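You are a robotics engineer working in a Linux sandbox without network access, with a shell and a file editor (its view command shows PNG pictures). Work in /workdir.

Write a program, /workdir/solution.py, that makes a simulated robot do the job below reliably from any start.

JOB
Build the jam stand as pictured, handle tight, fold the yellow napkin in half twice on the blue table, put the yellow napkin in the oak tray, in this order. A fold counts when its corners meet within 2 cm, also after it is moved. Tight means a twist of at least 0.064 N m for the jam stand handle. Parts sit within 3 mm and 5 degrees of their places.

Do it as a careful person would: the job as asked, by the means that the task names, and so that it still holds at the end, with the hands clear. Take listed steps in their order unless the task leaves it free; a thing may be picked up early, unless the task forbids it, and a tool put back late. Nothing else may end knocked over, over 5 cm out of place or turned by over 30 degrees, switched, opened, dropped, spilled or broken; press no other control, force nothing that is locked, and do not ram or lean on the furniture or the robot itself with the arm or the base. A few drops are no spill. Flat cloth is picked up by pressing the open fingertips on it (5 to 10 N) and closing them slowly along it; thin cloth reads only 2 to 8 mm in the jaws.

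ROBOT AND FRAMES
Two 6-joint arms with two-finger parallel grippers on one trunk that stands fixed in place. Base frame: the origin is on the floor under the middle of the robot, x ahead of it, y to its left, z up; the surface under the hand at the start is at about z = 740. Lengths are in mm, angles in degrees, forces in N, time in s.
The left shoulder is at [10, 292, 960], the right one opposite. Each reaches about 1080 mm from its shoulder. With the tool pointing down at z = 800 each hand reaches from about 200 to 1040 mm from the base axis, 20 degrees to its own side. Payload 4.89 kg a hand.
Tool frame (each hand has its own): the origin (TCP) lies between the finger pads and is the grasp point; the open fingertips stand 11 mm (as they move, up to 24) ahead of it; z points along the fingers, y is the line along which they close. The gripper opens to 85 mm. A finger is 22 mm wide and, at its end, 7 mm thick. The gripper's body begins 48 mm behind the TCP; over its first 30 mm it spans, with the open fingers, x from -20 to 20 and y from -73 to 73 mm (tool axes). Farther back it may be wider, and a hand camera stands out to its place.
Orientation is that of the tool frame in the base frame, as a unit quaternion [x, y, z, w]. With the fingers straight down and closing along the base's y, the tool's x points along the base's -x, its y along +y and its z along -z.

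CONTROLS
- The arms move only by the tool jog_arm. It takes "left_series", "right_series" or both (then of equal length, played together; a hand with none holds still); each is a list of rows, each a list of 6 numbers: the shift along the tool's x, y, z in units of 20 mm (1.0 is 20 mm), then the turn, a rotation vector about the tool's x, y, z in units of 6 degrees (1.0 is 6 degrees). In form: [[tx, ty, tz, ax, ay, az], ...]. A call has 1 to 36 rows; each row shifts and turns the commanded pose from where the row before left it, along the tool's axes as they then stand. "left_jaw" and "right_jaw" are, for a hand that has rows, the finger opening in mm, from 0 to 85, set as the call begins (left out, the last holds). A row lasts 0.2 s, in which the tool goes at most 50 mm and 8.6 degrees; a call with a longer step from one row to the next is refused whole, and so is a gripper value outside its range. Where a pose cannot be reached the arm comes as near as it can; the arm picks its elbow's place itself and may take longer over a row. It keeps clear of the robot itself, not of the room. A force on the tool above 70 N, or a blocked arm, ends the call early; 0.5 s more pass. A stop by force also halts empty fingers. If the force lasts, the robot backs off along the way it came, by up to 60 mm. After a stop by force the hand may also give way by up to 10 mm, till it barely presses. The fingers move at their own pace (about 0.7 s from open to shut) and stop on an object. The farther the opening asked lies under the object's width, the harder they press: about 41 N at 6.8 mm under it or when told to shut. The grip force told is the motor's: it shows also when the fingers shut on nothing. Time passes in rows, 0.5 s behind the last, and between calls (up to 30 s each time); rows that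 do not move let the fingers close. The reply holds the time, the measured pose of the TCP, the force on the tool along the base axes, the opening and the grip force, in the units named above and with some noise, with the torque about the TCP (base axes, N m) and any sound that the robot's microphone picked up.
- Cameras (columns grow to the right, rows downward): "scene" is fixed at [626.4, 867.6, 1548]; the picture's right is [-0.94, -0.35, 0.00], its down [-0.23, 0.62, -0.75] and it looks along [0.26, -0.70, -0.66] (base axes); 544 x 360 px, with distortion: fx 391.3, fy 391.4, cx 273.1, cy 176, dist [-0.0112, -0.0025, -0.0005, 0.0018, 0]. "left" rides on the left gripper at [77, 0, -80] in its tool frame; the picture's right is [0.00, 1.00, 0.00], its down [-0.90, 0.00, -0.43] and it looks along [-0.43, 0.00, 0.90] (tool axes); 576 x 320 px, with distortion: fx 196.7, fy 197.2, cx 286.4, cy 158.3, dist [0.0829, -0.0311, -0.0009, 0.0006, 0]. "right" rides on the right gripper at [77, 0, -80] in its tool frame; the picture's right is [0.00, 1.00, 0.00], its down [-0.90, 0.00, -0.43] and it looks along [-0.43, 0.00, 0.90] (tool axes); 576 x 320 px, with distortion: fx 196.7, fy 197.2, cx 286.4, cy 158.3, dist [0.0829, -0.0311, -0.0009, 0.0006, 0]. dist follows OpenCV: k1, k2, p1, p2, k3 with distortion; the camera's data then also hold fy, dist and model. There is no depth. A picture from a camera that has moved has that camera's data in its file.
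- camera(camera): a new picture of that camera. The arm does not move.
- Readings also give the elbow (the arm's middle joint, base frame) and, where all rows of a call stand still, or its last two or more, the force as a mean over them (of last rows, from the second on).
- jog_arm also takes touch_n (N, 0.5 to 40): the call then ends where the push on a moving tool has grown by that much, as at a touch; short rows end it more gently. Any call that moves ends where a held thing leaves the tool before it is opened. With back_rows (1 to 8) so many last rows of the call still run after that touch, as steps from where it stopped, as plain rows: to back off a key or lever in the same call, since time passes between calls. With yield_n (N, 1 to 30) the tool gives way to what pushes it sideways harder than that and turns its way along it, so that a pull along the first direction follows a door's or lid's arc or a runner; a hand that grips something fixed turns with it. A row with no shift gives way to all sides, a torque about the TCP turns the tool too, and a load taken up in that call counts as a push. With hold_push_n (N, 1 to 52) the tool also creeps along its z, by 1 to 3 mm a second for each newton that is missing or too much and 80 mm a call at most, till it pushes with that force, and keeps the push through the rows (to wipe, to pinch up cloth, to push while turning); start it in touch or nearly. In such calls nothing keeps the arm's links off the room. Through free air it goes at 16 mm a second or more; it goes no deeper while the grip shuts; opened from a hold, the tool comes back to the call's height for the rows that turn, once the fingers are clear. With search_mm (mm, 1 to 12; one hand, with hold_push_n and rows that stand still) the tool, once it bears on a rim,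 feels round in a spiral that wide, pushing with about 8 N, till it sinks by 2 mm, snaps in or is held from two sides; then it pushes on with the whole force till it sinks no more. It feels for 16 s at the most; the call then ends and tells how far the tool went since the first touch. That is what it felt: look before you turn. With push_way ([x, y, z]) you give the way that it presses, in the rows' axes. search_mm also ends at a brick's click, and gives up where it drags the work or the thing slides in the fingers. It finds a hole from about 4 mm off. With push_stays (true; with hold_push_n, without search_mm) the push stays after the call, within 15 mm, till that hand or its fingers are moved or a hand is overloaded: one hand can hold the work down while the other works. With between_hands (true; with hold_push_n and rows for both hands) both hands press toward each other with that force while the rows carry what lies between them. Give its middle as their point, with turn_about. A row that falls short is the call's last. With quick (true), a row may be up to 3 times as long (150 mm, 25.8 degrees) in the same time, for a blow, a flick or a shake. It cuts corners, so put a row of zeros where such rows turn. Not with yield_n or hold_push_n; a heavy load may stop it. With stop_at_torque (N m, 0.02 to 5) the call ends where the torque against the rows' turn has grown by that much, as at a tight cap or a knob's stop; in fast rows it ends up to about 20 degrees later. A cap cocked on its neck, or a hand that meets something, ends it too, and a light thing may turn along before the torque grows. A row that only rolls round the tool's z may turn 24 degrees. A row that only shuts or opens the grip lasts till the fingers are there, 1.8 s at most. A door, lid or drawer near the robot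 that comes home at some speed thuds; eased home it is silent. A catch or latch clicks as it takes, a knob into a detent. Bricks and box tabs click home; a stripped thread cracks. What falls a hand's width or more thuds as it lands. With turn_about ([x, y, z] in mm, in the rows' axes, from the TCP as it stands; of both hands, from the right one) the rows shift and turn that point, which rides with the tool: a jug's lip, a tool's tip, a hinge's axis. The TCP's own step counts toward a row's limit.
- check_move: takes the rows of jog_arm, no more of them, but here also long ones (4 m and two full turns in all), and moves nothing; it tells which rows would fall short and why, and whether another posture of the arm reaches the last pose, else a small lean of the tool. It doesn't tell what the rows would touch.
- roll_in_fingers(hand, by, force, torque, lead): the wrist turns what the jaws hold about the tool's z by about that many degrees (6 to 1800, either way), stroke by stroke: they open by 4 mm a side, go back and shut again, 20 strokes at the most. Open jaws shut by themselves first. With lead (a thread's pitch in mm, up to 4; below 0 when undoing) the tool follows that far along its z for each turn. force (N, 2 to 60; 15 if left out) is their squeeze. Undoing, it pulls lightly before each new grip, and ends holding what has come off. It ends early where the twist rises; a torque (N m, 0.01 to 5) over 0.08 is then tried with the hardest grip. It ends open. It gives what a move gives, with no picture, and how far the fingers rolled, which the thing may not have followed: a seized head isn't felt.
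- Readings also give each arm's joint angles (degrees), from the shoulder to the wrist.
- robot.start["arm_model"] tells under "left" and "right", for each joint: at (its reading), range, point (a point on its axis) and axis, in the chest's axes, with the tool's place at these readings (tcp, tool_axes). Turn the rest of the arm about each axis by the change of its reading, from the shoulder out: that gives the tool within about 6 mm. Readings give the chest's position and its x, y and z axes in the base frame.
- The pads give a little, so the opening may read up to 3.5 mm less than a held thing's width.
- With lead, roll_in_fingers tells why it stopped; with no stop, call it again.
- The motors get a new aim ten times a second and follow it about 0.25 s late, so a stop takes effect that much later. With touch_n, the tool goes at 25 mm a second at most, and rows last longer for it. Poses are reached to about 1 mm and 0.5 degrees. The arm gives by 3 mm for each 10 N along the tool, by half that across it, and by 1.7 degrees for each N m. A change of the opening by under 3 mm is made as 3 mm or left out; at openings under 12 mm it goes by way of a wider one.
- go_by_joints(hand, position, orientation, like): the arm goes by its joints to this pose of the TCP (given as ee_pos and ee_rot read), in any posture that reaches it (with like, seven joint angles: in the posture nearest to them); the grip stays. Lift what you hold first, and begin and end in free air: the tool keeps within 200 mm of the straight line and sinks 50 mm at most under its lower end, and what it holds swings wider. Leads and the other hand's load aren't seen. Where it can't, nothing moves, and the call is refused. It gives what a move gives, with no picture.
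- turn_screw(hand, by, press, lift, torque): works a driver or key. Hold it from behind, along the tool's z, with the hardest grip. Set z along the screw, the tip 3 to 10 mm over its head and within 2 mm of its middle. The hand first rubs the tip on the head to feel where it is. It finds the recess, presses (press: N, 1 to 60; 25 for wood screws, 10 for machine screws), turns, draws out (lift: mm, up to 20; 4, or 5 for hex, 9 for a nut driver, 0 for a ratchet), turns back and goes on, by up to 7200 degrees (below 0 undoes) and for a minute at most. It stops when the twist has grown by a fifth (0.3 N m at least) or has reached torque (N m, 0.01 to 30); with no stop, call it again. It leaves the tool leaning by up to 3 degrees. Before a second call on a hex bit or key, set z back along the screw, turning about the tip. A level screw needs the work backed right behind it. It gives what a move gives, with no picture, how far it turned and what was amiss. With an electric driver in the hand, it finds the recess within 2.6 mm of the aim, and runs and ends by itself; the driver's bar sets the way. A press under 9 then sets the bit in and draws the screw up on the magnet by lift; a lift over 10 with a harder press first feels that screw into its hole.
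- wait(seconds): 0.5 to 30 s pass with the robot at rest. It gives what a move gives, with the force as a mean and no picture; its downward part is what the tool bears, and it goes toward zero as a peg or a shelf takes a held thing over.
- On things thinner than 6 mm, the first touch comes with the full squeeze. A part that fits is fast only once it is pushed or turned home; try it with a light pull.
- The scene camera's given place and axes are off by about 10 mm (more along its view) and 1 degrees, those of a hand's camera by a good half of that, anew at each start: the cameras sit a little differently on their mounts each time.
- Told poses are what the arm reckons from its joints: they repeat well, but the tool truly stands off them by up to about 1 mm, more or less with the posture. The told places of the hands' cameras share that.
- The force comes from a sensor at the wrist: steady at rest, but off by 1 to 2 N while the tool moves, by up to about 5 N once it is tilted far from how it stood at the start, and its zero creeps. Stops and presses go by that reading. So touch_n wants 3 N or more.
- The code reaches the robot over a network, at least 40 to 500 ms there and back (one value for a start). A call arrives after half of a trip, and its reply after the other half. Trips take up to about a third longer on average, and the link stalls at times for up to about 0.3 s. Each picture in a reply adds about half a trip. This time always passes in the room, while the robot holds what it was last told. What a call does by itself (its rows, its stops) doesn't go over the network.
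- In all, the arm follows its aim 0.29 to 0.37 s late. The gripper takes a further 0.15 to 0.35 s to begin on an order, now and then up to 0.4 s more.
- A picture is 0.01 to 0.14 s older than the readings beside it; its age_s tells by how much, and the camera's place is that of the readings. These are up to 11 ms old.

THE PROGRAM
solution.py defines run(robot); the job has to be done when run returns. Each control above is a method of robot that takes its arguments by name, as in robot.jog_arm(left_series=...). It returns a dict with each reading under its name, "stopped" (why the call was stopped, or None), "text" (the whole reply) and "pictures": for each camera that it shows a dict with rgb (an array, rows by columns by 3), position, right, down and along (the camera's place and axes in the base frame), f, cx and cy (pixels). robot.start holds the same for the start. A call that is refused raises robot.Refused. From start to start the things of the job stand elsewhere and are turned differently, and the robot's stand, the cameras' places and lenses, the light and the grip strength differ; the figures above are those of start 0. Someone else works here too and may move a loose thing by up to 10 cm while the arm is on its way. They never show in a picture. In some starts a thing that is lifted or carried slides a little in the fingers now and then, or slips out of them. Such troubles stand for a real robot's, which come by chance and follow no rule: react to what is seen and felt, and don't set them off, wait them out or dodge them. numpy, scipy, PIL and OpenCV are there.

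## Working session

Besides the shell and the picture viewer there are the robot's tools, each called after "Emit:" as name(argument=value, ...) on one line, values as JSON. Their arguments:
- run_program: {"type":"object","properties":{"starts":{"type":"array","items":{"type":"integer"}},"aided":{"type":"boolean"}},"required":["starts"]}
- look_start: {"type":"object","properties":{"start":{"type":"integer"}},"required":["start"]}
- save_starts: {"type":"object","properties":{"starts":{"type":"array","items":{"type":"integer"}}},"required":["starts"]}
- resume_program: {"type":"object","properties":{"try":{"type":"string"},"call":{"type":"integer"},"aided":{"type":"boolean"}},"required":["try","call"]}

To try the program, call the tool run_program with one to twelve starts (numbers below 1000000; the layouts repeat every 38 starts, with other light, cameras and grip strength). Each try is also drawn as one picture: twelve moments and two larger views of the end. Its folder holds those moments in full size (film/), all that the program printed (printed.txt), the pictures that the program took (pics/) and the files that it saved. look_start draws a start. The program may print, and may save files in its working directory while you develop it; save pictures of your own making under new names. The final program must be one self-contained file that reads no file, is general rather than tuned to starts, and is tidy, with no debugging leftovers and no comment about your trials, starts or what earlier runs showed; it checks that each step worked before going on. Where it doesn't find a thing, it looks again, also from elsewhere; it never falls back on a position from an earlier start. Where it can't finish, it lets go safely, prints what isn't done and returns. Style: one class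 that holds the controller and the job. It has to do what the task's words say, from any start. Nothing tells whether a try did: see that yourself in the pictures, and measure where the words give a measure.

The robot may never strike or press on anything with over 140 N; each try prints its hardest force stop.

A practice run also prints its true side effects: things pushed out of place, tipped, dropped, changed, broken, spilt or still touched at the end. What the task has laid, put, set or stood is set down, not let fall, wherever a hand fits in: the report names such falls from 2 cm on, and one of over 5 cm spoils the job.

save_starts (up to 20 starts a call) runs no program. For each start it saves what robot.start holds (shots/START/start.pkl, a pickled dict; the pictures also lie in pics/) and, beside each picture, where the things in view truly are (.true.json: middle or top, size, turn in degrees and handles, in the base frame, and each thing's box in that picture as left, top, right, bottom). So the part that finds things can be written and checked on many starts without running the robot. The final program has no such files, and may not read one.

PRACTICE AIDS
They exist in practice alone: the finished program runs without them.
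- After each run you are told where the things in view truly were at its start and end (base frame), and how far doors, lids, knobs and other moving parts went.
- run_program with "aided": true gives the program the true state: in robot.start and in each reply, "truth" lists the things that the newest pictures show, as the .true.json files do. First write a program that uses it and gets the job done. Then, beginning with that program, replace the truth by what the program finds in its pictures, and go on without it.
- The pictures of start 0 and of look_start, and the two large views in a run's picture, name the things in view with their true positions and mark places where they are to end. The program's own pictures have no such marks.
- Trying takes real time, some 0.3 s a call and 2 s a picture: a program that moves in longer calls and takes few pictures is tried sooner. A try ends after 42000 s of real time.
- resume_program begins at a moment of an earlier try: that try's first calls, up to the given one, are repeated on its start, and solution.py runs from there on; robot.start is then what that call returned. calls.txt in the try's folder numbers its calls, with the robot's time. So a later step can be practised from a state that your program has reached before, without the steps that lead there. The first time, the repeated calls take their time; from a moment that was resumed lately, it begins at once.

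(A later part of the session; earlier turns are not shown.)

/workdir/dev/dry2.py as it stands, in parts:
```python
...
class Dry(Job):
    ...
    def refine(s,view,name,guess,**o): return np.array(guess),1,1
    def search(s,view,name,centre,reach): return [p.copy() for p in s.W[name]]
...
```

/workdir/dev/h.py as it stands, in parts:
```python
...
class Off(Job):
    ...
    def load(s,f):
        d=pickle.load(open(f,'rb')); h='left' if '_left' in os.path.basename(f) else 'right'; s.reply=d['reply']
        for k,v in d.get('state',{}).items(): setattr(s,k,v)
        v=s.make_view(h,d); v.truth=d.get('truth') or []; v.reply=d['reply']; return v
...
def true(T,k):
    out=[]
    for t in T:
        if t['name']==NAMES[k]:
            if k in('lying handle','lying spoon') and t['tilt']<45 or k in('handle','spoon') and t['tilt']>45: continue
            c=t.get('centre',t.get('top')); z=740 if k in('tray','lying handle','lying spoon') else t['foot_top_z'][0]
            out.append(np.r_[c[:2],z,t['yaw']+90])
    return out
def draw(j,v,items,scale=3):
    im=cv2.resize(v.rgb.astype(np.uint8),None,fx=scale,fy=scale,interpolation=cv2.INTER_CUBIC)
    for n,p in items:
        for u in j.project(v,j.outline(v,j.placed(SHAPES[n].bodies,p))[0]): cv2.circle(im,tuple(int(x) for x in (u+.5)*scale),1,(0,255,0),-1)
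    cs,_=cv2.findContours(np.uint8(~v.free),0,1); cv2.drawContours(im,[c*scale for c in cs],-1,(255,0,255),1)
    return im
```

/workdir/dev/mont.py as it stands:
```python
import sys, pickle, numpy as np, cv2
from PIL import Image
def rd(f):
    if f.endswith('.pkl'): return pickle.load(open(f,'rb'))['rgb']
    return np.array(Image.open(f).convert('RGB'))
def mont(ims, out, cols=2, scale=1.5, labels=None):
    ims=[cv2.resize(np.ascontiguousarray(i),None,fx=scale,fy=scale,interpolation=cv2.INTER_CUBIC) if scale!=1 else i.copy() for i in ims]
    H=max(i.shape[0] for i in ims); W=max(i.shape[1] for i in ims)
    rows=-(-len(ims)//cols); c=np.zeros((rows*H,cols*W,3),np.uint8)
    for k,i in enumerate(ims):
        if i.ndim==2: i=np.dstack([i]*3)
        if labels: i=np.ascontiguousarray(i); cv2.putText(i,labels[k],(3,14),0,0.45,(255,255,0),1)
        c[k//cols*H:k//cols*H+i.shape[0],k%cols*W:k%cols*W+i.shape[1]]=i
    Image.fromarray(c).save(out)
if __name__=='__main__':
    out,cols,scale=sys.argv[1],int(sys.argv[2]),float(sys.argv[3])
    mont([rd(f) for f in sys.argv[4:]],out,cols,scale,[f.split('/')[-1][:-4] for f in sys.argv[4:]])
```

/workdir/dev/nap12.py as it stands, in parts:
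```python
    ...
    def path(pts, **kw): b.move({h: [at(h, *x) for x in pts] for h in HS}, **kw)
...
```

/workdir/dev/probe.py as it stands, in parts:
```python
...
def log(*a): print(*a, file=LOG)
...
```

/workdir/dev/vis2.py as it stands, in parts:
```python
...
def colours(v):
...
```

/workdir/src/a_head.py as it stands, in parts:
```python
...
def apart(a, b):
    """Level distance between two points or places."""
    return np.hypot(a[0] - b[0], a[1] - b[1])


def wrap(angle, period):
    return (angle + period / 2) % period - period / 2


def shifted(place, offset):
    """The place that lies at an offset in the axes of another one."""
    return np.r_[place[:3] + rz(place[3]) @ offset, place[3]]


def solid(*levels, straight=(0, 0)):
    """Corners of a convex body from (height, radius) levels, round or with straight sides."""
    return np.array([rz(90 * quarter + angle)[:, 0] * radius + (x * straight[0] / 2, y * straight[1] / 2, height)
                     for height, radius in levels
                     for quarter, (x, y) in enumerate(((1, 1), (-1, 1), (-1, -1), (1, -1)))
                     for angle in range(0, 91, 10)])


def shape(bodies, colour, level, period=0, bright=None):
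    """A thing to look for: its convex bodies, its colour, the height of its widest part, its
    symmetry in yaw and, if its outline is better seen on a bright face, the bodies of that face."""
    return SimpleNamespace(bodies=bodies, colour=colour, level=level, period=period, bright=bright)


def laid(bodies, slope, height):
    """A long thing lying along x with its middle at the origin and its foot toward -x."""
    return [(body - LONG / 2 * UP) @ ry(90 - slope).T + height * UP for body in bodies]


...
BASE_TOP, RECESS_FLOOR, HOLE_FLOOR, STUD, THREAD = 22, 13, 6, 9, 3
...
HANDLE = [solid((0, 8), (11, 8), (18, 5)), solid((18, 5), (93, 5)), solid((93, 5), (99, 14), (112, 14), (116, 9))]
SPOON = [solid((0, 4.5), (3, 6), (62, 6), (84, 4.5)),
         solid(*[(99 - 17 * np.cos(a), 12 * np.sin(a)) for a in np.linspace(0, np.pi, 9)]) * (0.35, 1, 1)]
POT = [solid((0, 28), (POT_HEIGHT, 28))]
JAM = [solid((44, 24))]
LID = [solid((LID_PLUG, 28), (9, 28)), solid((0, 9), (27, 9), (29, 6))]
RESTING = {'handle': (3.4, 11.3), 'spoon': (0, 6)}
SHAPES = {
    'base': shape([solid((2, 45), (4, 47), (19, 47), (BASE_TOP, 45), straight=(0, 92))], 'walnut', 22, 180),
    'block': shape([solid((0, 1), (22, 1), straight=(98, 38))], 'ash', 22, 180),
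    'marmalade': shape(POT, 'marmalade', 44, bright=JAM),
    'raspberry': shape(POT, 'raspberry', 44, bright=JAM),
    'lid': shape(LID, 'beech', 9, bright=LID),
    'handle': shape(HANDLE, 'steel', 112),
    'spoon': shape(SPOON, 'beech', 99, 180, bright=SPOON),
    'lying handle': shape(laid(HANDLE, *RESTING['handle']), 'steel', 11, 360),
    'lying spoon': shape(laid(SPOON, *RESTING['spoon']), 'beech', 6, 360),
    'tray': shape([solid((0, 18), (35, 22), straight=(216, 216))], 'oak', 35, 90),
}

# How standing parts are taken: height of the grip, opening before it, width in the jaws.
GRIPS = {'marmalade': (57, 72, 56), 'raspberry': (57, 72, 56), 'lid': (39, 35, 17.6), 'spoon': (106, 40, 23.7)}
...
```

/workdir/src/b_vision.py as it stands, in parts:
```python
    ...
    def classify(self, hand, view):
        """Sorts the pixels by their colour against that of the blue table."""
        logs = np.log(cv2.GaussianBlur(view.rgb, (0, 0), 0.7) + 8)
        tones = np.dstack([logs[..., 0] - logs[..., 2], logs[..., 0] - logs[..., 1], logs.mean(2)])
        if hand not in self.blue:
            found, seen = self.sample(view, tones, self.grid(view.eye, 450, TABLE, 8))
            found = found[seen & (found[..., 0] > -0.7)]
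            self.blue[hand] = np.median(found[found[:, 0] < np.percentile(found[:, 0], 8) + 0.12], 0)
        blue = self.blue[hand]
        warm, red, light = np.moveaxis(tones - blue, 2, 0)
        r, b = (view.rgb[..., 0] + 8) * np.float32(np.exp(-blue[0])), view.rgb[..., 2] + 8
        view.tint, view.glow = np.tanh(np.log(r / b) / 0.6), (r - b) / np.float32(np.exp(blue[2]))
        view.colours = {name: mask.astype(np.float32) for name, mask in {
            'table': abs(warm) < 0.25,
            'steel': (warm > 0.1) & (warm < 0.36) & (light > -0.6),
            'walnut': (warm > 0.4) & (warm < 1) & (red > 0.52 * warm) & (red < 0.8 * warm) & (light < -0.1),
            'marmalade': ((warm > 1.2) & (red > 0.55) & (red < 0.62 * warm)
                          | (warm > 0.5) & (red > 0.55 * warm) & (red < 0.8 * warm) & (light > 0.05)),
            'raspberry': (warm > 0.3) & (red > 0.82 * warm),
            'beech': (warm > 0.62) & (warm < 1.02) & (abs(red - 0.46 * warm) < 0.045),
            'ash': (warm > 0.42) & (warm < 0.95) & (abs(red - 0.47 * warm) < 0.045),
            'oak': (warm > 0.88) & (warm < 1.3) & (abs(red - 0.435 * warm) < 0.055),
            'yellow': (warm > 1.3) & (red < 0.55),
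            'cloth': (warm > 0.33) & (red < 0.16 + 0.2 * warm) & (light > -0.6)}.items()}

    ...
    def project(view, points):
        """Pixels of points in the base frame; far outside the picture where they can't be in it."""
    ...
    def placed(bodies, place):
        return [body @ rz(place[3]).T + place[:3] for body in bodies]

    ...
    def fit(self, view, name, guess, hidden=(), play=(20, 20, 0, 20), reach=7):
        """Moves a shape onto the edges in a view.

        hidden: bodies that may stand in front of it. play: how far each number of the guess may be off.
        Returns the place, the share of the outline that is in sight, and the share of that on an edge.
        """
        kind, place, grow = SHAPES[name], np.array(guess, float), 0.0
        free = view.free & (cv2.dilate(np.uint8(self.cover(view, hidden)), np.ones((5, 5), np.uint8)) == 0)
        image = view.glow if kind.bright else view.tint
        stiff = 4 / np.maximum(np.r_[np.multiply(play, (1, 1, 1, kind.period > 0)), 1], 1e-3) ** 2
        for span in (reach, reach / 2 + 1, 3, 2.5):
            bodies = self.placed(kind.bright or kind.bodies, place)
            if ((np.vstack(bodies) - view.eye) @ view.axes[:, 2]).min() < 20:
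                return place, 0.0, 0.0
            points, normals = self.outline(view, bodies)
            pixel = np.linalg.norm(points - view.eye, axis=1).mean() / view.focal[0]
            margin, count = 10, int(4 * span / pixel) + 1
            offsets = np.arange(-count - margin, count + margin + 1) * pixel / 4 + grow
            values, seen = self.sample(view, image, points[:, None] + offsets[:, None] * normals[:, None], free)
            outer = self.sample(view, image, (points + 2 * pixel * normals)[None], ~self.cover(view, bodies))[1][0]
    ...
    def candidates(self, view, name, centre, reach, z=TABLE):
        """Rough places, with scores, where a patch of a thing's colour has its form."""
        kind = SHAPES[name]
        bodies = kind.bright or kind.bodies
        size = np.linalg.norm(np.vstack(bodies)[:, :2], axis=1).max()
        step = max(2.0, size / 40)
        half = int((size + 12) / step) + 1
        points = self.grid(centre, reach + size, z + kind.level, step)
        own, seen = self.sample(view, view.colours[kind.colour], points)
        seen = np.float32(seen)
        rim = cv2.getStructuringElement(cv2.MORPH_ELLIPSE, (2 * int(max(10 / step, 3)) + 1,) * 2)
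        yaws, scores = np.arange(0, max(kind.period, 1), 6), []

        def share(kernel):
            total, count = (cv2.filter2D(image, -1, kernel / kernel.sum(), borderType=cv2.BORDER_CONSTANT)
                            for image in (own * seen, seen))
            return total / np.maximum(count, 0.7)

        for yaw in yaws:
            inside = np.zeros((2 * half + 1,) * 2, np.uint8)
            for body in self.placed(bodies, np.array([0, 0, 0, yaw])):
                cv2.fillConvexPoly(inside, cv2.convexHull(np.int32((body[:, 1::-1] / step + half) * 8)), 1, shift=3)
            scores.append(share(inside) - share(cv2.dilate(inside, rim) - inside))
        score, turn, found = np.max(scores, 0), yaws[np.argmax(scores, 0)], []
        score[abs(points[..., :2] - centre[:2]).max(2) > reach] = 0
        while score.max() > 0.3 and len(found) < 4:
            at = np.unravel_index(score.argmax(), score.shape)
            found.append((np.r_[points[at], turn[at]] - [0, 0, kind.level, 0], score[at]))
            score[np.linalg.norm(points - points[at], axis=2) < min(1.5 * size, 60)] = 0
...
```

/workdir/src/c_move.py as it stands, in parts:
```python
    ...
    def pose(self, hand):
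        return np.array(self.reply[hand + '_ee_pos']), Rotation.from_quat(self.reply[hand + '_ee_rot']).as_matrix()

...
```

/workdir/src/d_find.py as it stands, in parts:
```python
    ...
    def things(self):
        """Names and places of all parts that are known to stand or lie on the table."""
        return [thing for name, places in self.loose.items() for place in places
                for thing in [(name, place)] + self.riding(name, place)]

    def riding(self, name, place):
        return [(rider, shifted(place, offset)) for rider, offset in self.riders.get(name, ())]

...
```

```bash
cd /workdir; cat > dev/pokes.py <<'EOF'
import sys,re,glob,numpy as np
np.set_printoptions(precision=1,suppress=True,linewidth=250)
for d in sys.argv[1:]:
    print(d)
    cur=None; last=None; name=None
    for l in open(d+'/log.txt'):
        m=re.match(r'\s+FIT (\w+( handle| spoon)?) ',l)
        if m and m.group(1)!='base': name=m.group(1)
        m=re.match(r'\d+ R [\d.]+ (\S+) \[([^\]]*)\]',l)
        if m:
            last=np.array(eval(m.group(2))); who=m.group(1)
            if 'seat' not in who and cur:
                e=cur[-1][0]; print('  ',nm,len(cur),' '.join('%.1f(%.1f)'%(h,np.hypot(*(p-e)[:2])) for p,h in cur)); cur=None
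        m=re.match(r'\s+TOUCH (\S+)',l)
        if m and 'seat' in who:
            if not cur: cur=[]; nm=name
            cur.append((last,float(m.group(1))))
EOF
python dev/pokes.py runs/019_*; head -30 runs/019_start48/calls.txt | cut -c1-200
```

```text
runs/019_start38
   lying handle 7 4.9(1.6) 6.0(1.8) 6.1(3.1) 6.0(2.8) 4.6(1.7) 4.9(1.1) 0.1(0.0)
   marmalade 17 9.0(2.7) 9.2(2.3) 8.8(3.1) 8.8(3.6) 8.8(4.8) 8.8(3.7) 8.5(2.1) 8.8(1.4) 8.9(2.6) 7.6(4.6) 8.6(4.5) 8.6(5.8) 9.0(5.8) 8.8(5.3) 8.8(4.0) 8.7(3.2) 8.7(0.0)
   marmalade 17 9.3(3.5) 9.3(1.9) 8.3(4.4) 9.1(3.5) 9.3(3.8) 9.2(3.1) 8.9(1.9) 9.1(1.8) 9.0(3.6) 7.8(4.8) 7.5(5.5) 9.0(5.5) 9.2(5.7) 8.7(4.4) 9.1(3.3) 9.0(1.6) 9.0(0.0)
runs/019_start39
   lying handle 1 0.2(0.0)
   marmalade 17 8.6(3.2) 9.3(1.1) 9.2(3.4) 8.9(3.8) 9.0(4.6) 8.9(3.3) 8.9(1.9) 8.8(1.2) 8.9(3.0) 8.1(5.0) 8.8(4.8) 8.8(5.6) 9.1(6.4) 9.0(4.4) 8.7(3.9) 8.8(2.2) 9.0(0.0)
   marmalade 17 9.0(2.5) 8.8(2.0) 8.6(3.4) 8.7(4.0) 9.2(4.2) 8.7(3.3) 8.9(1.0) 9.0(1.5) 8.7(2.7) 7.5(5.1) 8.8(4.9) 8.8(5.5) 9.3(5.6) 9.1(4.5) 8.7(3.4) 8.6(1.5) 8.9(0.0)
   marmalade 17 9.1(2.7) 9.2(2.7) 8.7(4.2) 8.9(4.3) 9.0(4.0) 9.1(3.6) 8.8(1.7) 9.0(2.5) 8.6(3.8) 8.6(4.9) 8.3(6.5) 9.3(5.7) 9.3(5.5) 9.3(4.9) 9.0(2.8) 9.0(1.7) 8.7(0.0)
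   marmalade 17 9.2(3.5) 9.3(1.7) 9.1(3.4) 9.1(3.6) 9.1(4.4) 9.3(2.6) 9.0(1.2) 9.5(2.4) 9.0(3.8) 8.8(4.9) 9.1(5.4) 8.9(5.1) 9.3(5.0) 9.1(4.1) 9.2(2.5) 9.1(1.6) 9.1(0.0)
runs/019_start40
   lying handle 1 0.2(0.0)
   marmalade 11 8.7(3.7) 8.8(3.6) 7.1(2.0) 7.9(2.5) 8.5(2.9) 8.7(4.2) 8.8(5.4) 8.6(5.0) 8.0(3.2) 7.5(2.3) 0.1(0.0)
   raspberry 17 9.6(2.3) 9.5(1.6) 9.7(2.4) 9.4(4.0) 9.4(3.8) 9.3(3.1) 9.1(1.7) 9.4(2.0) 9.4(3.1) 9.5(4.0) 9.4(4.9) 9.5(5.4) 9.5(5.2) 9.5(4.6) 7.7(3.2) 8.0(2.1) 9.1(0.0)
   raspberry 15 13.1(3.2) 13.3(3.9) 13.1(4.1) 13.0(4.2) 12.7(2.6) 12.5(2.3) 11.5(2.1) 12.9(4.5) 12.9(6.1) 12.8(5.4) 13.0(5.5) 12.6(4.9) 12.9(3.5) 12.6(2.1) 4.0(0.0)
   lid 3 5.6(1.7) 5.0(1.8) -0.8(0.0)
   lid 15 5.3(3.0) 5.2(3.5) 4.8(3.6) 4.7(4.2) 4.5(3.1) 3.4(1.2) 2.8(1.3) 4.3(4.2) 3.9(5.4) 4.2(5.9) 4.1(5.4) 4.4(4.6) 5.2(4.1) 3.3(1.6) 1.9(0.0)
   block 1 0.1(0.0)
   block 5 14.9(1.2) 16.2(2.3) 16.1(2.4) 14.8(1.1) 0.3(0.0)
runs/019_start41
   lying handle 2 6.1(1.6) 0.3(0.0)
   marmalade 4 8.3(1.5) 8.5(2.0) 7.5(0.8) 0.0(0.0)
   raspberry 17 9.8(2.3) 10.7(2.2) 10.7(3.3) 10.4(3.9) 10.3(3.7) 9.8(3.6) 10.1(1.7) 10.4(2.2) 10.4(2.5) 10.5(4.0) 10.8(5.8) 10.5(5.6) 10.4(5.0) 9.8(4.2) 8.7(3.0) 8.8(2.5) 10.4(0.0)
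   raspberry 17 8.4(1.8) 9.2(2.5) 8.9(3.2) 8.6(3.0) 8.7(4.4) 6.3(2.1) 7.6(1.6) 8.9(2.4) 8.6(2.4) 8.7(4.7) 8.8(5.0) 8.8(5.4) 9.0(5.1) 7.7(3.7) 7.0(2.7) 7.1(1.8) 8.6(0.0)
   raspberry 15 8.9(2.4) 9.2(3.6) 8.8(3.2) 9.2(3.4) 8.1(1.4) 6.5(0.9) 8.0(2.0) 9.1(3.8) 9.1(5.4) 9.3(4.9) 9.2(4.3) 8.9(3.5) 9.0(1.7) 7.5(0.9) 0.5(0.0)
   lid 1 0.1(0.0)
   lid 1 0.0(0.0)
   block 1 0.1(0.0)
   block 4 13.9(0.8) 15.9(2.7) 15.7(1.2) 0.0(0.0)
runs/019_start42
runs/019_start43
   lying handle 2 6.2(2.1) 0.0(0.0)
   marmalade 17 8.7(2.1) 8.9(1.8) 8.9(2.6) 8.8(3.9) 8.9(3.8) 9.1(2.5) 8.8(1.3) 8.8(1.5) 8.8(3.5) 8.1(4.2) 7.8(4.9) 8.9(5.0) 9.0(5.1) 8.9(4.2) 8.6(2.4) 8.9(2.1) 8.8(0.0)
   marmalade 17 8.8(2.9) 8.9(1.5) 8.7(3.6) 9.1(4.4) 8.5(3.7) 8.9(3.0) 9.0(1.5) 8.7(2.0) 8.7(4.3) 8.3(5.0) 8.6(5.5) 8.6(5.0) 8.8(5.2) 8.8(4.4) 8.9(2.8) 8.7(1.6) 8.4(0.0)
   marmalade 17 9.2(2.6) 9.3(1.7) 9.0(3.8) 9.2(3.7) 9.1(3.8) 9.3(3.1) 9.0(1.0) 8.8(1.6) 9.2(3.3) 7.6(5.1) 8.3(5.2) 9.1(5.3) 9.1(5.6) 9.0(4.2) 9.3(2.6) 8.9(1.7) 8.9(0.0)
   marmalade 17 9.2(3.1) 9.0(2.1) 9.0(2.9) 9.2(4.2) 9.1(4.4) 9.1(3.3) 9.2(2.7) 9.1(1.1) 8.6(4.0) 9.2(4.1) 9.1(5.5) 9.2(5.9) 9.1(5.7) 9.0(5.3) 9.0(3.4) 9.0(2.1) 8.8(0.0)
runs/019_start44
   lying handle 5 4.4(1.1) 6.1(2.6) 6.0(1.8) 6.1(1.7) 0.5(0.0)
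   marmalade 17 9.3(3.6) 9.1(2.1) 9.0(3.8) 12.4(4.3) 12.3(4.9) 12.5(3.6) 12.5(2.0) 12.8(1.7) 12.6(3.1) 11.4(4.9) 10.8(6.0) 12.4(6.2) 12.4(6.3) 12.5(5.2) 12.6(3.5) 12.6(2.7) 12.7(0.0)
   marmalade 11 8.9(2.6) 9.1(3.5) 9.1(2.5) 8.2(1.1) 8.9(3.4) 9.0(3.8) 8.8(4.4) 9.1(3.8) 9.0(3.6) 8.9(1.6) 0.1(0.0)
   raspberry 17 12.4(2.6) 12.5(1.6) 12.4(2.9) 12.5(3.3) 12.5(4.1) 12.2(3.2) 12.4(1.5) 12.4(1.1) 12.4(2.6) 12.4(3.5) 12.3(5.7) 12.6(5.8) 12.6(5.2) 12.4(4.1) 11.1(3.7) 11.2(3.1) 12.2(0.0)
   raspberry 15 8.9(2.4) 9.1(3.8) 9.1(3.4) 9.0(3.7) 8.9(3.2) 8.2(0.9) 8.1(1.2) 9.0(4.5) 9.1(5.2) 8.9(5.7) 9.1(4.6) 9.1(4.3) 8.9(4.0) 8.8(1.9) 3.6(0.0)
   lid 1 0.1(0.0)
   lid 16 5.1(2.4) 5.3(3.0) 5.1(3.9) 5.1(4.0) 4.8(4.0) 2.7(1.3) 3.2(1.7) 4.7(3.4) 5.1(4.7) 4.8(5.1) 4.7(5.4) 4.7(4.4) 5.4(4.8) 5.2(3.1) 3.7(1.0) 2.3(0.0)
   block 1 -0.0(0.0)
   block 2 13.9(2.0) 0.1(0.0)
runs/019_start45
   lying handle 1 0.2(0.0)
   marmalade 17 8.9(2.6) 9.2(2.0) 8.8(3.4) 9.0(4.5) 8.9(4.6) 9.0(3.0) 9.0(1.9) 8.8(1.2) 7.9(3.9) 7.2(4.3) 7.6(5.5) 9.1(5.6) 8.9(6.0) 8.7(4.5) 8.9(4.4) 8.9(2.6) 8.8(0.0)
   marmalade 10 9.0(2.8) 9.4(3.7) 8.8(1.6) 9.1(2.4) 9.1(3.2) 9.0(4.2) 9.0(4.3) 8.8(3.3) 8.1(1.3) -0.2(0.0)
   raspberry 17 8.5(3.3) 8.9(1.3) 8.6(3.6) 8.7(4.3) 8.7(3.8) 8.3(3.2) 8.6(1.1) 8.5(2.1) 8.5(3.5) 8.5(4.5) 8.3(4.9) 8.5(5.7) 8.5(5.2) 8.7(4.8) 7.4(2.3) 7.5(2.1) 8.6(0.0)
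   raspberry 16 9.0(2.6) 9.0(2.8) 8.9(3.2) 9.1(4.4) 8.8(3.0) 8.6(2.0) 7.4(0.4) 8.9(3.6) 9.0(4.7) 9.0(5.2) 8.7(5.1) 8.9(5.6) 8.8(3.7) 9.1(3.1) 7.1(0.9) -0.0(0.0)
   lid 10 5.0(3.4) 4.5(2.4) 3.5(1.5) 4.8(3.0) 4.7(3.5) 4.7(5.0) 4.6(4.3) 3.0(2.5) 2.9(2.1) 2.6(0.0)
   lid 16 4.6(2.3) 4.8(3.9) 4.9(4.3) 5.5(3.8) 5.1(3.2) 4.8(2.4) 4.1(1.9) 4.8(3.1) 5.0(4.9) 5.0(5.6) 5.3(5.8) 5.9(4.9) 5.8(4.4) 5.7(3.3) 3.1(1.4) 2.6(0.0)
   block 1 0.0(0.0)
   block 1 0.3(0.0)
runs/019_start46
runs/019_start47
   lying handle 1 -0.1(0.0)
   marmalade 11 9.0(2.3) 8.9(3.8) 7.8(1.3) 8.4(1.8) 8.9(2.8) 8.8(4.0) 8.7(4.6) 8.9(4.1) 9.0(3.5) 7.3(1.4) 0.1(0.0)
   raspberry 15 8.5(3.4) 8.4(3.9) 8.7(4.4) 8.6(4.1) 8.7(1.8) 7.4(1.3) 8.5(3.4) 8.6(4.7) 8.6(5.8) 8.6(6.5) 8.8(5.4) 8.7(4.0) 8.3(3.1) 7.1(0.3) -0.4(0.0)
   lid 1 -0.2(0.0)
   lid 6 5.5(2.0) 5.2(2.4) 5.3(3.0) 5.3(3.1) 4.7(1.1) -0.6(0.0)
   block 1 0.2(0.0)
   block 11 16.2(2.2) 16.0(3.2) 16.0(2.3) 14.8(0.7) 15.2(1.7) 16.3(3.1) 16.0(3.8) 15.9(4.7) 16.0(3.1) 14.8(1.8) 0.2(0.0)
runs/019_start48
   lying handle 5 3.9(1.7) 3.8(2.5) 3.9(1.6) 3.0(1.4) 0.4(0.0)
   marmalade 10 9.1(3.3) 8.9(2.4) 8.6(1.5) 8.9(3.3) 9.2(3.3) 9.2(5.4) 9.1(3.8) 9.1(3.5) 7.9(1.1) -0.1(0.0)
   raspberry 17 8.9(2.7) 9.0(2.0) 9.1(3.1) 9.1(4.3) 8.9(3.7) 8.7(2.5) 8.3(1.6) 8.6(1.2) 8.6(3.0) 8.6(4.2) 8.9(5.2) 8.8(5.2) 8.7(5.5) 8.8(4.6) 8.3(3.2) 6.4(2.6) 8.4(0.0)
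   raspberry 17 9.2(3.0) 9.2(1.3) 9.0(3.2) 8.9(4.3) 8.9(4.0) 8.8(2.7) 8.8(1.8) 8.9(1.3) 8.9(3.3) 8.7(4.0) 8.9(4.6) 9.0(6.1) 8.7(4.9) 9.0(4.8) 8.1(2.8) 7.2(1.9) 8.6(0.0)
   raspberry 16 9.3(3.1) 9.2(3.3) 9.3(3.8) 9.1(4.6) 9.0(3.6) 9.0(2.4) 7.8(1.2) 9.1(3.4) 9.1(5.0) 9.0(5.7) 8.9(5.8) 9.3(5.9) 9.1(4.5) 9.1(2.8) 7.6(0.9) 0.3(0.0)
   lid 1 -0.3(0.0)
   lid 16 5.5(3.3) 4.9(3.4) 4.9(4.2) 5.1(5.2) 5.1(4.0) 5.0(3.0) 4.2(1.5) 5.2(4.3) 4.8(4.1) 4.9(6.3) 5.3(6.5) 4.9(5.9) 5.3(5.3) 5.0(4.2) 4.2(2.5) 2.0(0.0)
   block 1 -0.1(0.0)
   block 1 0.1(0.0)
runs/019_start52
   lying handle 1 -0.4(0.0)
   marmalade 17 9.2(2.4) 8.7(1.6) 8.3(3.4) 8.7(3.4) 9.0(3.8) 8.8(2.0) 8.9(1.1) 9.0(1.8) 8.9(3.1) 7.4(4.7) 6.9(5.1) 8.7(5.1) 8.9(4.8) 8.8(3.9) 8.6(2.7) 8.7(1.4) 8.9(0.0)
   marmalade 17 9.0(2.3) 8.9(0.8) 8.2(3.3) 8.9(2.8) 8.8(3.7) 8.9(2.8) 8.7(0.9) 8.7(1.7) 8.7(3.4) 7.1(4.5) 7.2(4.9) 8.8(5.2) 8.7(4.5) 8.9(4.0) 8.4(3.1) 8.5(1.8) 8.6(0.0)
   marmalade 17 8.5(3.1) 8.8(2.2) 8.4(3.2) 8.1(4.8) 8.6(3.4) 8.7(2.5) 8.5(1.7) 8.8(2.0) 8.3(4.1) 7.4(4.7) 6.8(5.6) 9.0(6.0) 8.8(5.5) 8.6(4.1) 8.6(2.8) 8.6(1.6) 8.6(0.0)
   marmalade 17 9.0(2.6) 8.8(1.8) 8.1(3.4) 8.6(4.1) 8.9(4.5) 8.9(3.4) 8.9(1.5) 8.9(1.8) 8.7(2.8) 6.9(5.1) 7.1(5.1) 8.7(6.1) 9.1(5.9) 8.7(3.9) 8.6(4.3) 8.6(2.0) 9.0(0.0)
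1 2.6 s jog_arm
2 2.6 s camera
3 4.7 s jog_arm
4 4.8 s camera
5 7.8 s jog_arm
6 7.9 s camera
7 9.8 s jog_arm
8 9.8 s camera
9 12.9 s jog_arm
10 13.0 s camera
11 16.0 s jog_arm
12 16.1 s camera
13 19.2 s jog_arm
14 23.6 s jog_arm
15 23.7 s camera
16 30.6 s jog_arm
17 30.7 s camera
18 35.6 s jog_arm
19 35.7 s camera
20 37.6 s jog_arm
21 41.1 s jog_arm
22 43.1 s jog_arm
23 45.1 s jog_arm
24 49.9 s jog_arm
25 50.0 s camera
26 51.9 s jog_arm
27 54.7 s jog_arm
28 56.5 s jog_arm
29 58.6 s jog_arm
30 60.0 s jog_arm
```

```bash
cd /workdir; python - <<'EOF'
import re
p='src/a_head.py'; s=open(p).read()
s=s.replace('''def shape(bodies, colour, level, period=0, bright=None):
    """A thing to look for: its convex bodies, its colour, the height of its widest part, its
    symmetry in yaw and, if its outline is better seen on a bright face, the bodies of that face."""
    return SimpleNamespace(bodies=bodies, colour=colour, level=level, period=period, bright=bright)
''','''def shape(bodies, colour, contrast, level, period=0, face=None):
    """A thing to look for: its convex bodies, its colour, the contrast that shows its outline best, the
    height of its widest part, its symmetry in yaw and, if only one face stands out, the bodies of that face."""
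    return SimpleNamespace(bodies=bodies, colour=colour, contrast=contrast, level=level, period=period, face=face or bodies)
''')
a=s.index("SHAPES = {"); b=s.index("# How standing parts")
s=s[:a]+'''SHAPES = {
    'base': shape([solid((2, 45), (4, 47), (19, 47), (BASE_TOP, 45), straight=(0, 92))], 'walnut', 'dark', 22, 180),
    'block': shape([solid((0, 1), (22, 1), straight=(98, 38))], 'ash', 'tint', 22, 180),
    'marmalade': shape(POT, 'marmalade', 'glow', 44, face=JAM),
    'raspberry': shape(POT, 'raspberry', 'glow', 44, face=JAM),
    'lid': shape(LID, 'beech', 'glow', 9),
    'handle': shape(HANDLE, 'steel', 'tint', 112),
    'spoon': shape(SPOON, 'beech', 'glow', 99, 180),
    'lying handle': shape(laid(HANDLE, *RESTING['handle']), 'steel', 'tint', 11, 360),
    'lying spoon': shape(laid(SPOON, *RESTING['spoon']), 'beech', 'tint', 6, 360),
    'tray': shape([solid((0, 18), (35, 22), straight=(216, 216))], 'oak', 'tint', 35, 90),
}

'''+s[b:]
open(p,'w').write(s)
p='src/b_vision.py'; s=open(p).read()
s=s.replace("""        view.tint, view.glow = np.tanh(np.log(r / b) / 0.6), (r - b) / np.float32(np.exp(blue[2]))
""","""        scale = np.float32(np.exp(blue[2]))
        view.contrasts = {'tint': np.tanh(np.log(r / b) / 0.6), 'glow': (r - b) / scale, 'dark': -b / scale}
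""")
s=s.replace("image = view.glow if kind.bright else view.tint","image = view.contrasts[kind.contrast]")
s=s.replace("self.placed(kind.bright or kind.bodies, place)","self.placed(kind.face, place)")
s=s.replace("""        bodies = kind.bright or kind.bodies
        size = np.linalg.norm(np.vstack(bodies)[:, :2], axis=1).max()""","""        size = np.linalg.norm(np.vstack(kind.face)[:, :2], axis=1).max()""")
s=s.replace("for body in self.placed(bodies, np.array([0, 0, 0, yaw])):","for body in self.placed(kind.face, np.array([0, 0, 0, yaw])):")
open(p,'w').write(s)
EOF
cat > dev/v1.py <<'EOF'
from h import *
import collections
res=collections.defaultdict(list)
for f in sorted(glob.glob('/workdir/runs/019_*/p*_right_*.pkl')):
    kind=os.path.basename(f)[11:-4]
    if not any(k in kind for k in('confirm-bring','confirm-tighten','inspect','survey')): continue
    j=Off(); v=j.load(f); T=true(v.truth,'base')
    if not T: continue
    t=T[0]; t[3]=wrap(t[3],180)
    p,s,m=j.refine(v,'base',t+(1.5,-1.5,0,1))
    if j.held: kind+=' '+j.held.name+(' %+d'%np.sign(j.pose('right')[0][1]-t[1]) if j.held.name=='lid' else '')
    if 'inspect' in kind: kind+=' '+j.riders['base'][-1][0]
    if 'survey' in kind: kind='survey'+(' far' if s<0.5 else '')
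    res[kind].append(np.r_[(p-t)[[0,1,3]],s,m])
for k,r in res.items():
    r=np.array(r); print('%-45s'%k,len(r),'mean',r.mean(0),'sd',r.std(0)[:3],'max',abs(r[:,:3]).max(0),'min',r[:,3:].min(0))
EOF
cd dev; time python v1.py
```

```text
survey                                        69 mean [-0.15  0.47  0.03  0.69  0.99] sd [0.72 0.73 0.26] max [1.88 2.16 0.65] min [0.5  0.91]
survey far                                    65 mean [ 0.5  -0.2   0.38  0.23  0.62] sd [0.97 1.18 0.52] max [1.5  2.07 1.  ] min [0. 0.]
confirm-bring-stand_handle handle             10 mean [-1.12  0.7   0.1   0.22  0.98] sd [1.09 0.78 0.42] max [3.09 2.16 0.87] min [0.17 0.81]
confirm-tighten_handle                        10 mean [-0.04  0.52 -0.06  0.88  1.  ] sd [0.82 0.52 0.24] max [1.91 1.64 0.39] min [0.88 1.  ]
confirm-bring-fit_round marmalade             22 mean [-0.07 -0.13  0.51  0.44  0.97] sd [0.8  0.52 0.63] max [1.95 1.06 1.65] min [0.41 0.91]
inspect-fit_round marmalade                   6 mean [-0.2  -0.13  0.06  0.9   0.99] sd [0.98 0.55 0.19] max [1.84 0.95 0.33] min [0.89 0.96]
confirm-bring-fit_round raspberry             13 mean [-0.69  0.43  0.55  0.44  0.97] sd [1.05 0.65 0.83] max [3.3  1.55 2.73] min [0.4  0.91]
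inspect-fit_round raspberry                   6 mean [-0.28  0.86 -0.13  0.73  1.  ] sd [0.55 0.76 0.22] max [1.   1.92 0.5 ] min [0.69 0.99]
confirm-bring-fit_round lid +1                6 mean [ 0.18 -0.11  0.45  0.44  1.  ] sd [0.63 0.62 0.45] max [1.02 1.23 1.35] min [0.42 0.99]
inspect-fit_round lid                         12 mean [-0.18  0.19 -0.08  0.53  1.  ] sd [0.69 0.8  0.28] max [1.11 1.99 0.7 ] min [0.39 0.96]
confirm-bring-fit_round lid -1                6 mean [-0.41  0.46  0.06  0.43  0.98] sd [0.55 0.76 0.41] max [1.12 1.89 0.6 ] min [0.4  0.93]
confirm-bring-fit_spoon spoon                 12 mean [-0.06  0.37 -0.09  0.47  1.  ] sd [0.67 0.71 0.22] max [1.22 1.55 0.48] min [0.43 0.99]
inspect-fit_spoon spoon                       12 mean [-0.01  0.42 -0.07  0.5   1.  ] sd [0.73 0.7  0.17] max [1.3  1.58 0.29] min [0.43 0.99]
real	0m6.577s
user	0m6.366s
sys	0m0.223s
```

```bash
cd /workdir/dev; cat > v2.py <<'EOF'
from h import *
import collections
res=collections.defaultdict(list)
for d in sorted(glob.glob('/workdir/runs/019_*')):
  sv=None; pk=None
  for f in sorted(glob.glob(d+'/p*_right_*.pkl')):
    kind=os.path.basename(f)[11:-4]
    if 'calib' in kind or 'napkin' in kind or 'fold' in kind: continue
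    j=Off(); v=j.load(f); T=true(v.truth,'base')
    if 'take_standing' in kind:
        # error of the picked part
        pp=j.pose('right')[0]
        n,pl=min([(n,pl) for n,pl in j.things() if n in GRIPS],key=lambda a:apart(a[1],pp))
        tt=true(v.truth,n)
        if not tt: pk=None; continue
        tt=min(tt,key=lambda a:apart(a,pl))
        if n=='spoon': b=j.refine(v,'block',j.loose['block'][0])[0]; q=min([r[1] for r in j.riding('block',b)],key=lambda a:apart(a,pl))
        else: q=j.refine(v,n,pl)[0]
        pk=((q-tt)[:2]@j.pose('right')[1][:2,0]); continue
    if not T: continue
    t=T[0]; t[3]=wrap(t[3],180)
    p,s,m=j.refine(v,'base',t+(1.5,-1.5,0,1))
    if 'survey' in kind and s>0.5: sv=p-t
    if 'confirm-bring' in kind and sv is not None:
        hp,R=j.pose('right'); foot=hp+R@j.held.foot
        off=min([(0,0,0),(0,53,0),(0,-53,0),(32,0,0),(-32,0,0)],key=lambda o:apart(shifted(t,o),foot))
        e=lambda pl:(shifted(pl,off)-shifted(t,off))[:2]
        p2=j.refine(v,'base',t+sv,play=(20,20,0,0.2))[0]
        inh=(pk or 0)*R[:2,0] if j.held.name!='handle' else np.zeros(2)
        res[j.held.name].append(np.r_[e(p),e(t+sv),e(p2),(e(p)+e(t+sv))/2,inh,e(p)-inh,(e(p)+e(t+sv))/2-inh])
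print('free | survey | yawfixed | mean | inhand | free-inhand | mean-inhand')
for k,r in res.items():
    r=np.array(r); print('%-10s'%k,len(r),'\n mean',r.mean(0),'\n rms ',np.sqrt((r**2).mean(0)))
EOF
python v2.py
```

```text
free | survey | yawfixed | mean | inhand | free-inhand | mean-inhand
handle     10 
 mean [-1.12  0.7  -0.3   0.57 -1.16  0.64 -0.71  0.64  0.    0.   -1.12  0.7  -0.71  0.64] 
 rms  [1.56 1.05 0.82 0.87 1.59 0.96 1.14 0.94 0.   0.   1.56 1.05 1.14 0.94]
marmalade  22 
 mean [-0.54 -0.15 -0.32  0.37 -0.46 -0.15 -0.43  0.11  0.02  0.38 -0.55 -0.53 -0.44 -0.27] 
 rms  [0.81 0.57 0.72 0.6  0.76 0.56 0.74 0.47 0.05 0.74 0.83 0.8  0.76 0.69]
raspberry  13 
 mean [-0.18  0.45 -0.01  0.58 -0.23  0.46 -0.1   0.52 -0.01  0.19 -0.17  0.26 -0.09  0.33] 
 rms  [0.67 0.79 0.88 0.82 0.71 0.79 0.76 0.76 0.04 0.57 0.66 0.66 0.75 0.7 ]
lid        12 
 mean [-0.29  0.17  0.03  0.73 -0.25  0.18 -0.13  0.45  0.01  0.05 -0.3   0.12 -0.14  0.4 ] 
 rms  [0.76 0.78 0.85 0.93 0.73 0.79 0.77 0.76 0.04 0.85 0.78 0.96 0.79 0.87]
spoon      12 
 mean [-0.06  0.38  0.03  0.73 -0.09  0.17 -0.02  0.55  0.13  0.02 -0.19  0.36 -0.15  0.54] 
 rms  [0.67 0.79 0.79 0.95 0.7  0.77 0.71 0.81 0.81 0.04 0.74 0.78 0.65 0.8 ]
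```

```bash
cd /workdir/dev; cat > v3.py <<'EOF'
from h import *
import collections
for d in sorted(glob.glob('/workdir/runs/019_*')):
  prev=''
  for f in sorted(glob.glob(d+'/p*_right_*.pkl')):
    kind=os.path.basename(f)[11:-4]
    first='survey' in kind and 'survey' not in prev; prev=kind
    if not first: continue
    j=Off(); view=j.load(f); x,y=780,-340
    for name, places in j.loose.items():
        fits = [(old,) + j.refine(view, name, old) for old in places]
        places[:] = [old if sight < 0.5 else new for old, new, sight, match in fits if sight < 0.5 or match > 0.55]
    for name, places in j.loose.items():
        if len(places) < j.due[name]:
            for place in j.search(view, name, (x + 40, y), 290):
                if len(places) < j.due[name] and all(other != name or apart(place, at) > 35 for other, at in j.things()):
                    places.append(place)
    for name, places in j.loose.items():
        if len(places) < j.due[name]:
            for t in true(view.truth,name):
                if any(apart(t,p)<10 for p in places) or t[2]>745: continue
                c=[(np.round(apart(g,t)),round(float(s),2)) for g,s in j.candidates(view,name,np.array((x+40,y)),290)]
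                print(d[-2:],os.path.basename(f)[:4],name,t,j.project(view,t[:3]),'fit %.2f %.2f'%j.refine(view,name,t)[1:],c)
EOF
python v3.py
```

```text
38 p015 lying handle [1033. -222.  740.  -76.] [341.49 223.06] fit 0.51 0.84 [(np.float64(396.0), 0.52), (np.float64(314.0), 0.43), (np.float64(297.0), 0.34), (np.float64(1.0), 0.34)]
38 p174 marmalade [ 896. -105.  729.   59.] [405.76 157.12] fit 1.00 0.48 [(np.float64(2.0), 0.73)]
39 p015 base [ 704. -285.  740.   -3.] [319.65  45.46] fit 0.84 0.99 []
39 p160 base [ 704. -285.  740.   -3.] [320.64  46.59] fit 0.78 0.99 []
39 p215 base [ 704. -285.  740.   -3.] [319.89  44.57] fit 0.89 0.97 []
40 p149 base [ 678. -273.  740.    5.] [330.68  24.21] fit 0.49 1.00 [(np.float64(2.0), 0.77), (np.float64(60.0), 0.56)]
40 p204 base [ 678. -273.  740.    5.] [330.13  23.57] fit 0.43 1.00 [(np.float64(2.0), 0.59), (np.float64(59.0), 0.36), (np.float64(62.0), 0.31), (np.float64(471.0), 0.31)]
41 p128 base [ 682. -274.  740.    0.] [323.28  31.61] fit 0.50 1.00 [(np.float64(1.0), 0.74), (np.float64(62.0), 0.57)]
43 p015 base [ 687. -299.  740.    4.] [314.12  35.98] fit 0.66 1.00 []
43 p100 base [ 686. -298.  740.    4.] [314.54  35.24] fit 0.66 1.00 []
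43 p155 base [ 686. -298.  740.    4.] [315.34  34.51] fit 0.65 1.00 []
43 p210 base [ 686. -298.  740.    4.] [314.51  33.85] fit 0.64 0.99 []
44 p184 base [ 671. -299.  740.    3.] [312.62  13.55] fit 0.47 1.00 [(np.float64(3.0), 0.71), (np.float64(62.0), 0.48)]
45 p028 lying handle [1005. -209.  740.  264.] [347.4  208.64] fit 0.36 0.78 [(np.float64(7.0), 0.54), (np.float64(374.0), 0.42)]
45 p189 base [ 694. -276.  740.   -2.] [322.42  30.77] fit 0.48 1.00 [(np.float64(2.0), 0.55), (np.float64(60.0), 0.38)]
48 p015 lid [ 950. -184.  740.  -26.] [362.4  181.08] fit 0.00 0.00 [(np.float64(117.0), 0.81)]
48 p133 base [ 680. -290.  740.    3.] [316.48  17.48] fit 0.48 1.00 [(np.float64(4.0), 0.75), (np.float64(59.0), 0.52), (np.float64(442.0), 0.31)]
48 p133 lid [ 950. -184.  740.  -26.] [363.12 181.17] fit 0.00 0.00 [(np.float64(117.0), 0.81)]
48 p188 base [ 680. -290.  740.    3.] [315.51  17.76] fit 0.47 0.99 [(np.float64(1.0), 0.75), (np.float64(61.0), 0.51), (np.float64(442.0), 0.31)]
48 p188 lid [ 950. -184.  740.  -26.] [362.02 181.19] fit 0.00 0.00 [(np.float64(117.0), 0.81)]
52 p030 lying handle [1018. -179.  740.  -85.] [366.91 214.66] fit 0.32 0.75 [(np.float64(5.0), 0.56), (np.float64(76.0), 0.33)]
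```

```bash
cd /workdir/dev; cat > v4.py <<'EOF'
from h import *
from mont import mont
ims=[]
for f in ['019_start39/p015','019_start43/p015','019_start38/p015']:
    f=glob.glob('/workdir/runs/'+f+'*')[0]
    j=Off(); v=j.load(f); t=true(v.truth,'base')[0]
    logs = np.log(cv2.GaussianBlur(v.rgb, (0, 0), 0.7) + 8)
    tones = np.dstack([logs[..., 0] - logs[..., 2], logs[..., 0] - logs[..., 1], logs.mean(2)])-j.blue['right']
    for o in ((30,0,22),(-30,0,22),(0,53,13),(0,-53,13),(35,60,22)):
        u=j.project(v,shifted(t,o)[:3]).astype(int); print(tones[u[1],u[0]],v.rgb[u[1],u[0]],end=' ')
    print(j.blue)
    ims+=[v.rgb.astype(np.uint8),np.uint8(np.dstack([v.colours['walnut'],v.colours['steel'],v.colours['beech']])*255)]
mont(ims,'/workdir/view/a.png',2,1.5)
EOF
python v4.py
```

```text
[ 0.38  0.23 -0.59] [82. 76. 74.] [ 0.39  0.23 -0.57] [82. 76. 74.] [ 0.5   0.3  -0.03] [152. 130. 120.] [ 0.46  0.27 -0.03] [148. 131. 123.] [ 0.52  0.32 -0.1 ] [142. 120. 109.] {'right': array([-0.28, -0.16,  4.98], dtype=float32)}
[ 0.47  0.3  -0.82] [53. 47. 43.] [ 0.41  0.23 -0.45] [73. 71. 64.] [0.51 0.3  0.06] [136. 119. 105.] [0.51 0.3  0.04] [132. 116. 102.] [ 0.53  0.33 -0.03] [124. 105.  93.] {'right': array([-0.27, -0.18,  4.78], dtype=float32)}
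[ 0.78  0.48 -1.72] [24. 13.  8.] [ 0.02 -0.   -1.  ] [43. 53. 54.] [ 0.54  0.32 -0.32] [128. 106.  90.] [ 0.53  0.32 -0.34] [123. 103.  87.] [ 0.54  0.33 -0.36] [122. 100.  85.] {'right': array([-0.21, -0.15,  5.06], dtype=float32)}
```

View /workdir/view/a.png

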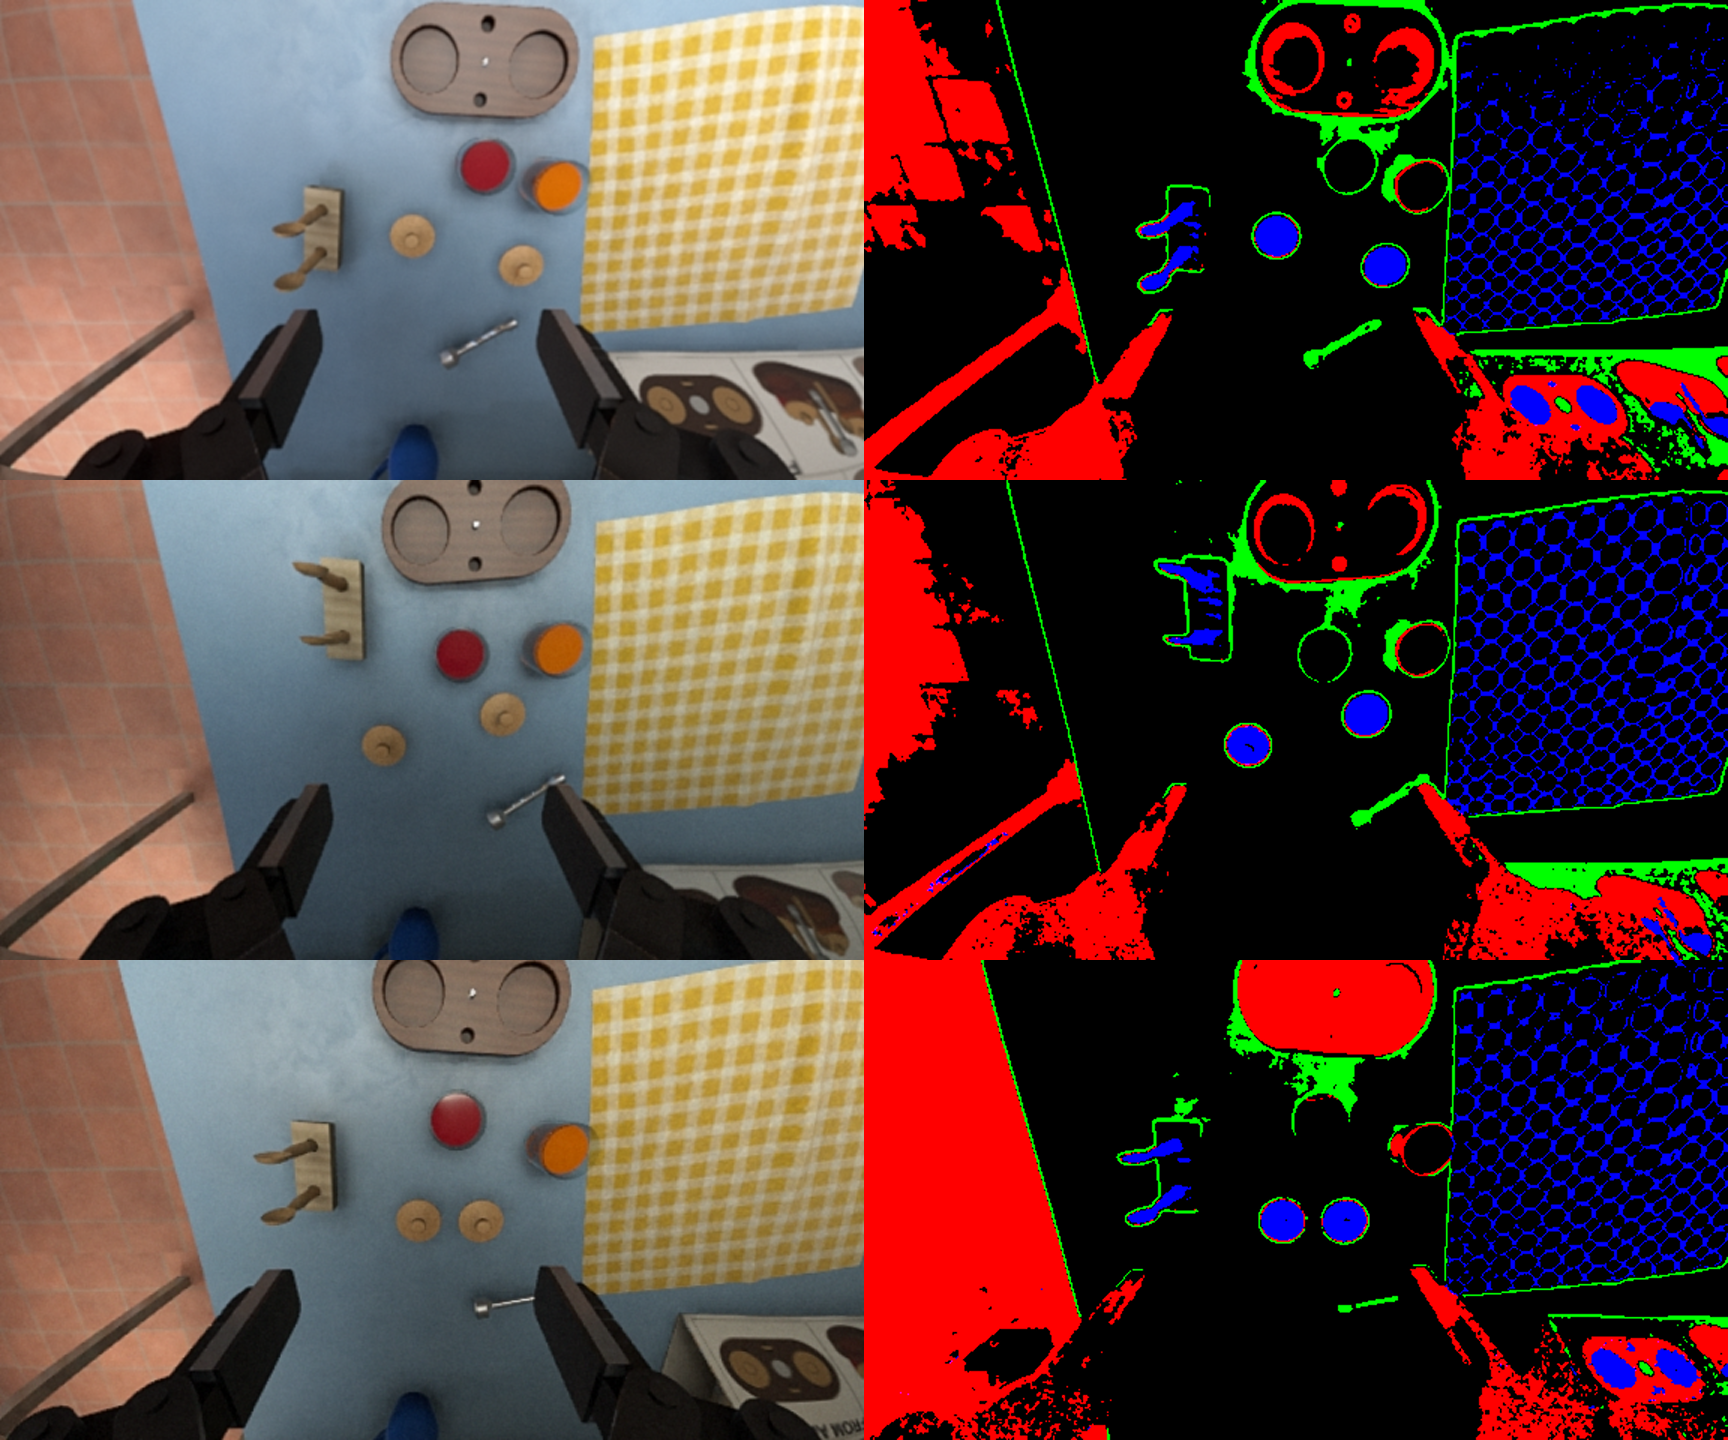

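```bash
cd /workdir/dev; sed -i "s/'walnut': (warm > 0.4) \& (warm < 1) \& (red > 0.52 \* warm) \& (red < 0.8 \* warm) \& (light < -0.1)/'walnut': (warm > 0.36) \& (warm < 1) \& (red > 0.52 * warm) \& (red < 0.8 * warm) \& (light < 0.25)/" ../src/b_vision.py; grep walnut ../src/b_vision.py; cat > v5.py <<'EOF'
from h import *
from mont import mont
ims=[];lab=[]
for f in sorted(glob.glob('/workdir/runs/019_*/p*confirm-take_lying*'))[:20]:
    j=Off(); v=j.load(f); p,s,m=j.refine(v,'lying handle',j.loose['lying handle'][0]); t=true(v.truth,'lying handle')[0]
    u=j.project(v,p[:3]); im=draw(j,v,[('lying handle',p)],2)
    x,y=int(u[0]*2),int(u[1]*2); im=np.pad(im,((200,200),(200,200),(0,0)))
    ims.append(im[y+50:y+350,x+20:x+380]); lab.append('%s %s %.2f %.2f'%(f.split('start')[1][:7],(p-t)[:2].round(),s,m))
mont(ims,'/workdir/view/a.png',5,1,lab)
EOF
python v5.py
```

```text
            'walnut': (warm > 0.36) & (warm < 1) & (red > 0.52 * warm) & (red < 0.8 * warm) & (light < 0.25),
```

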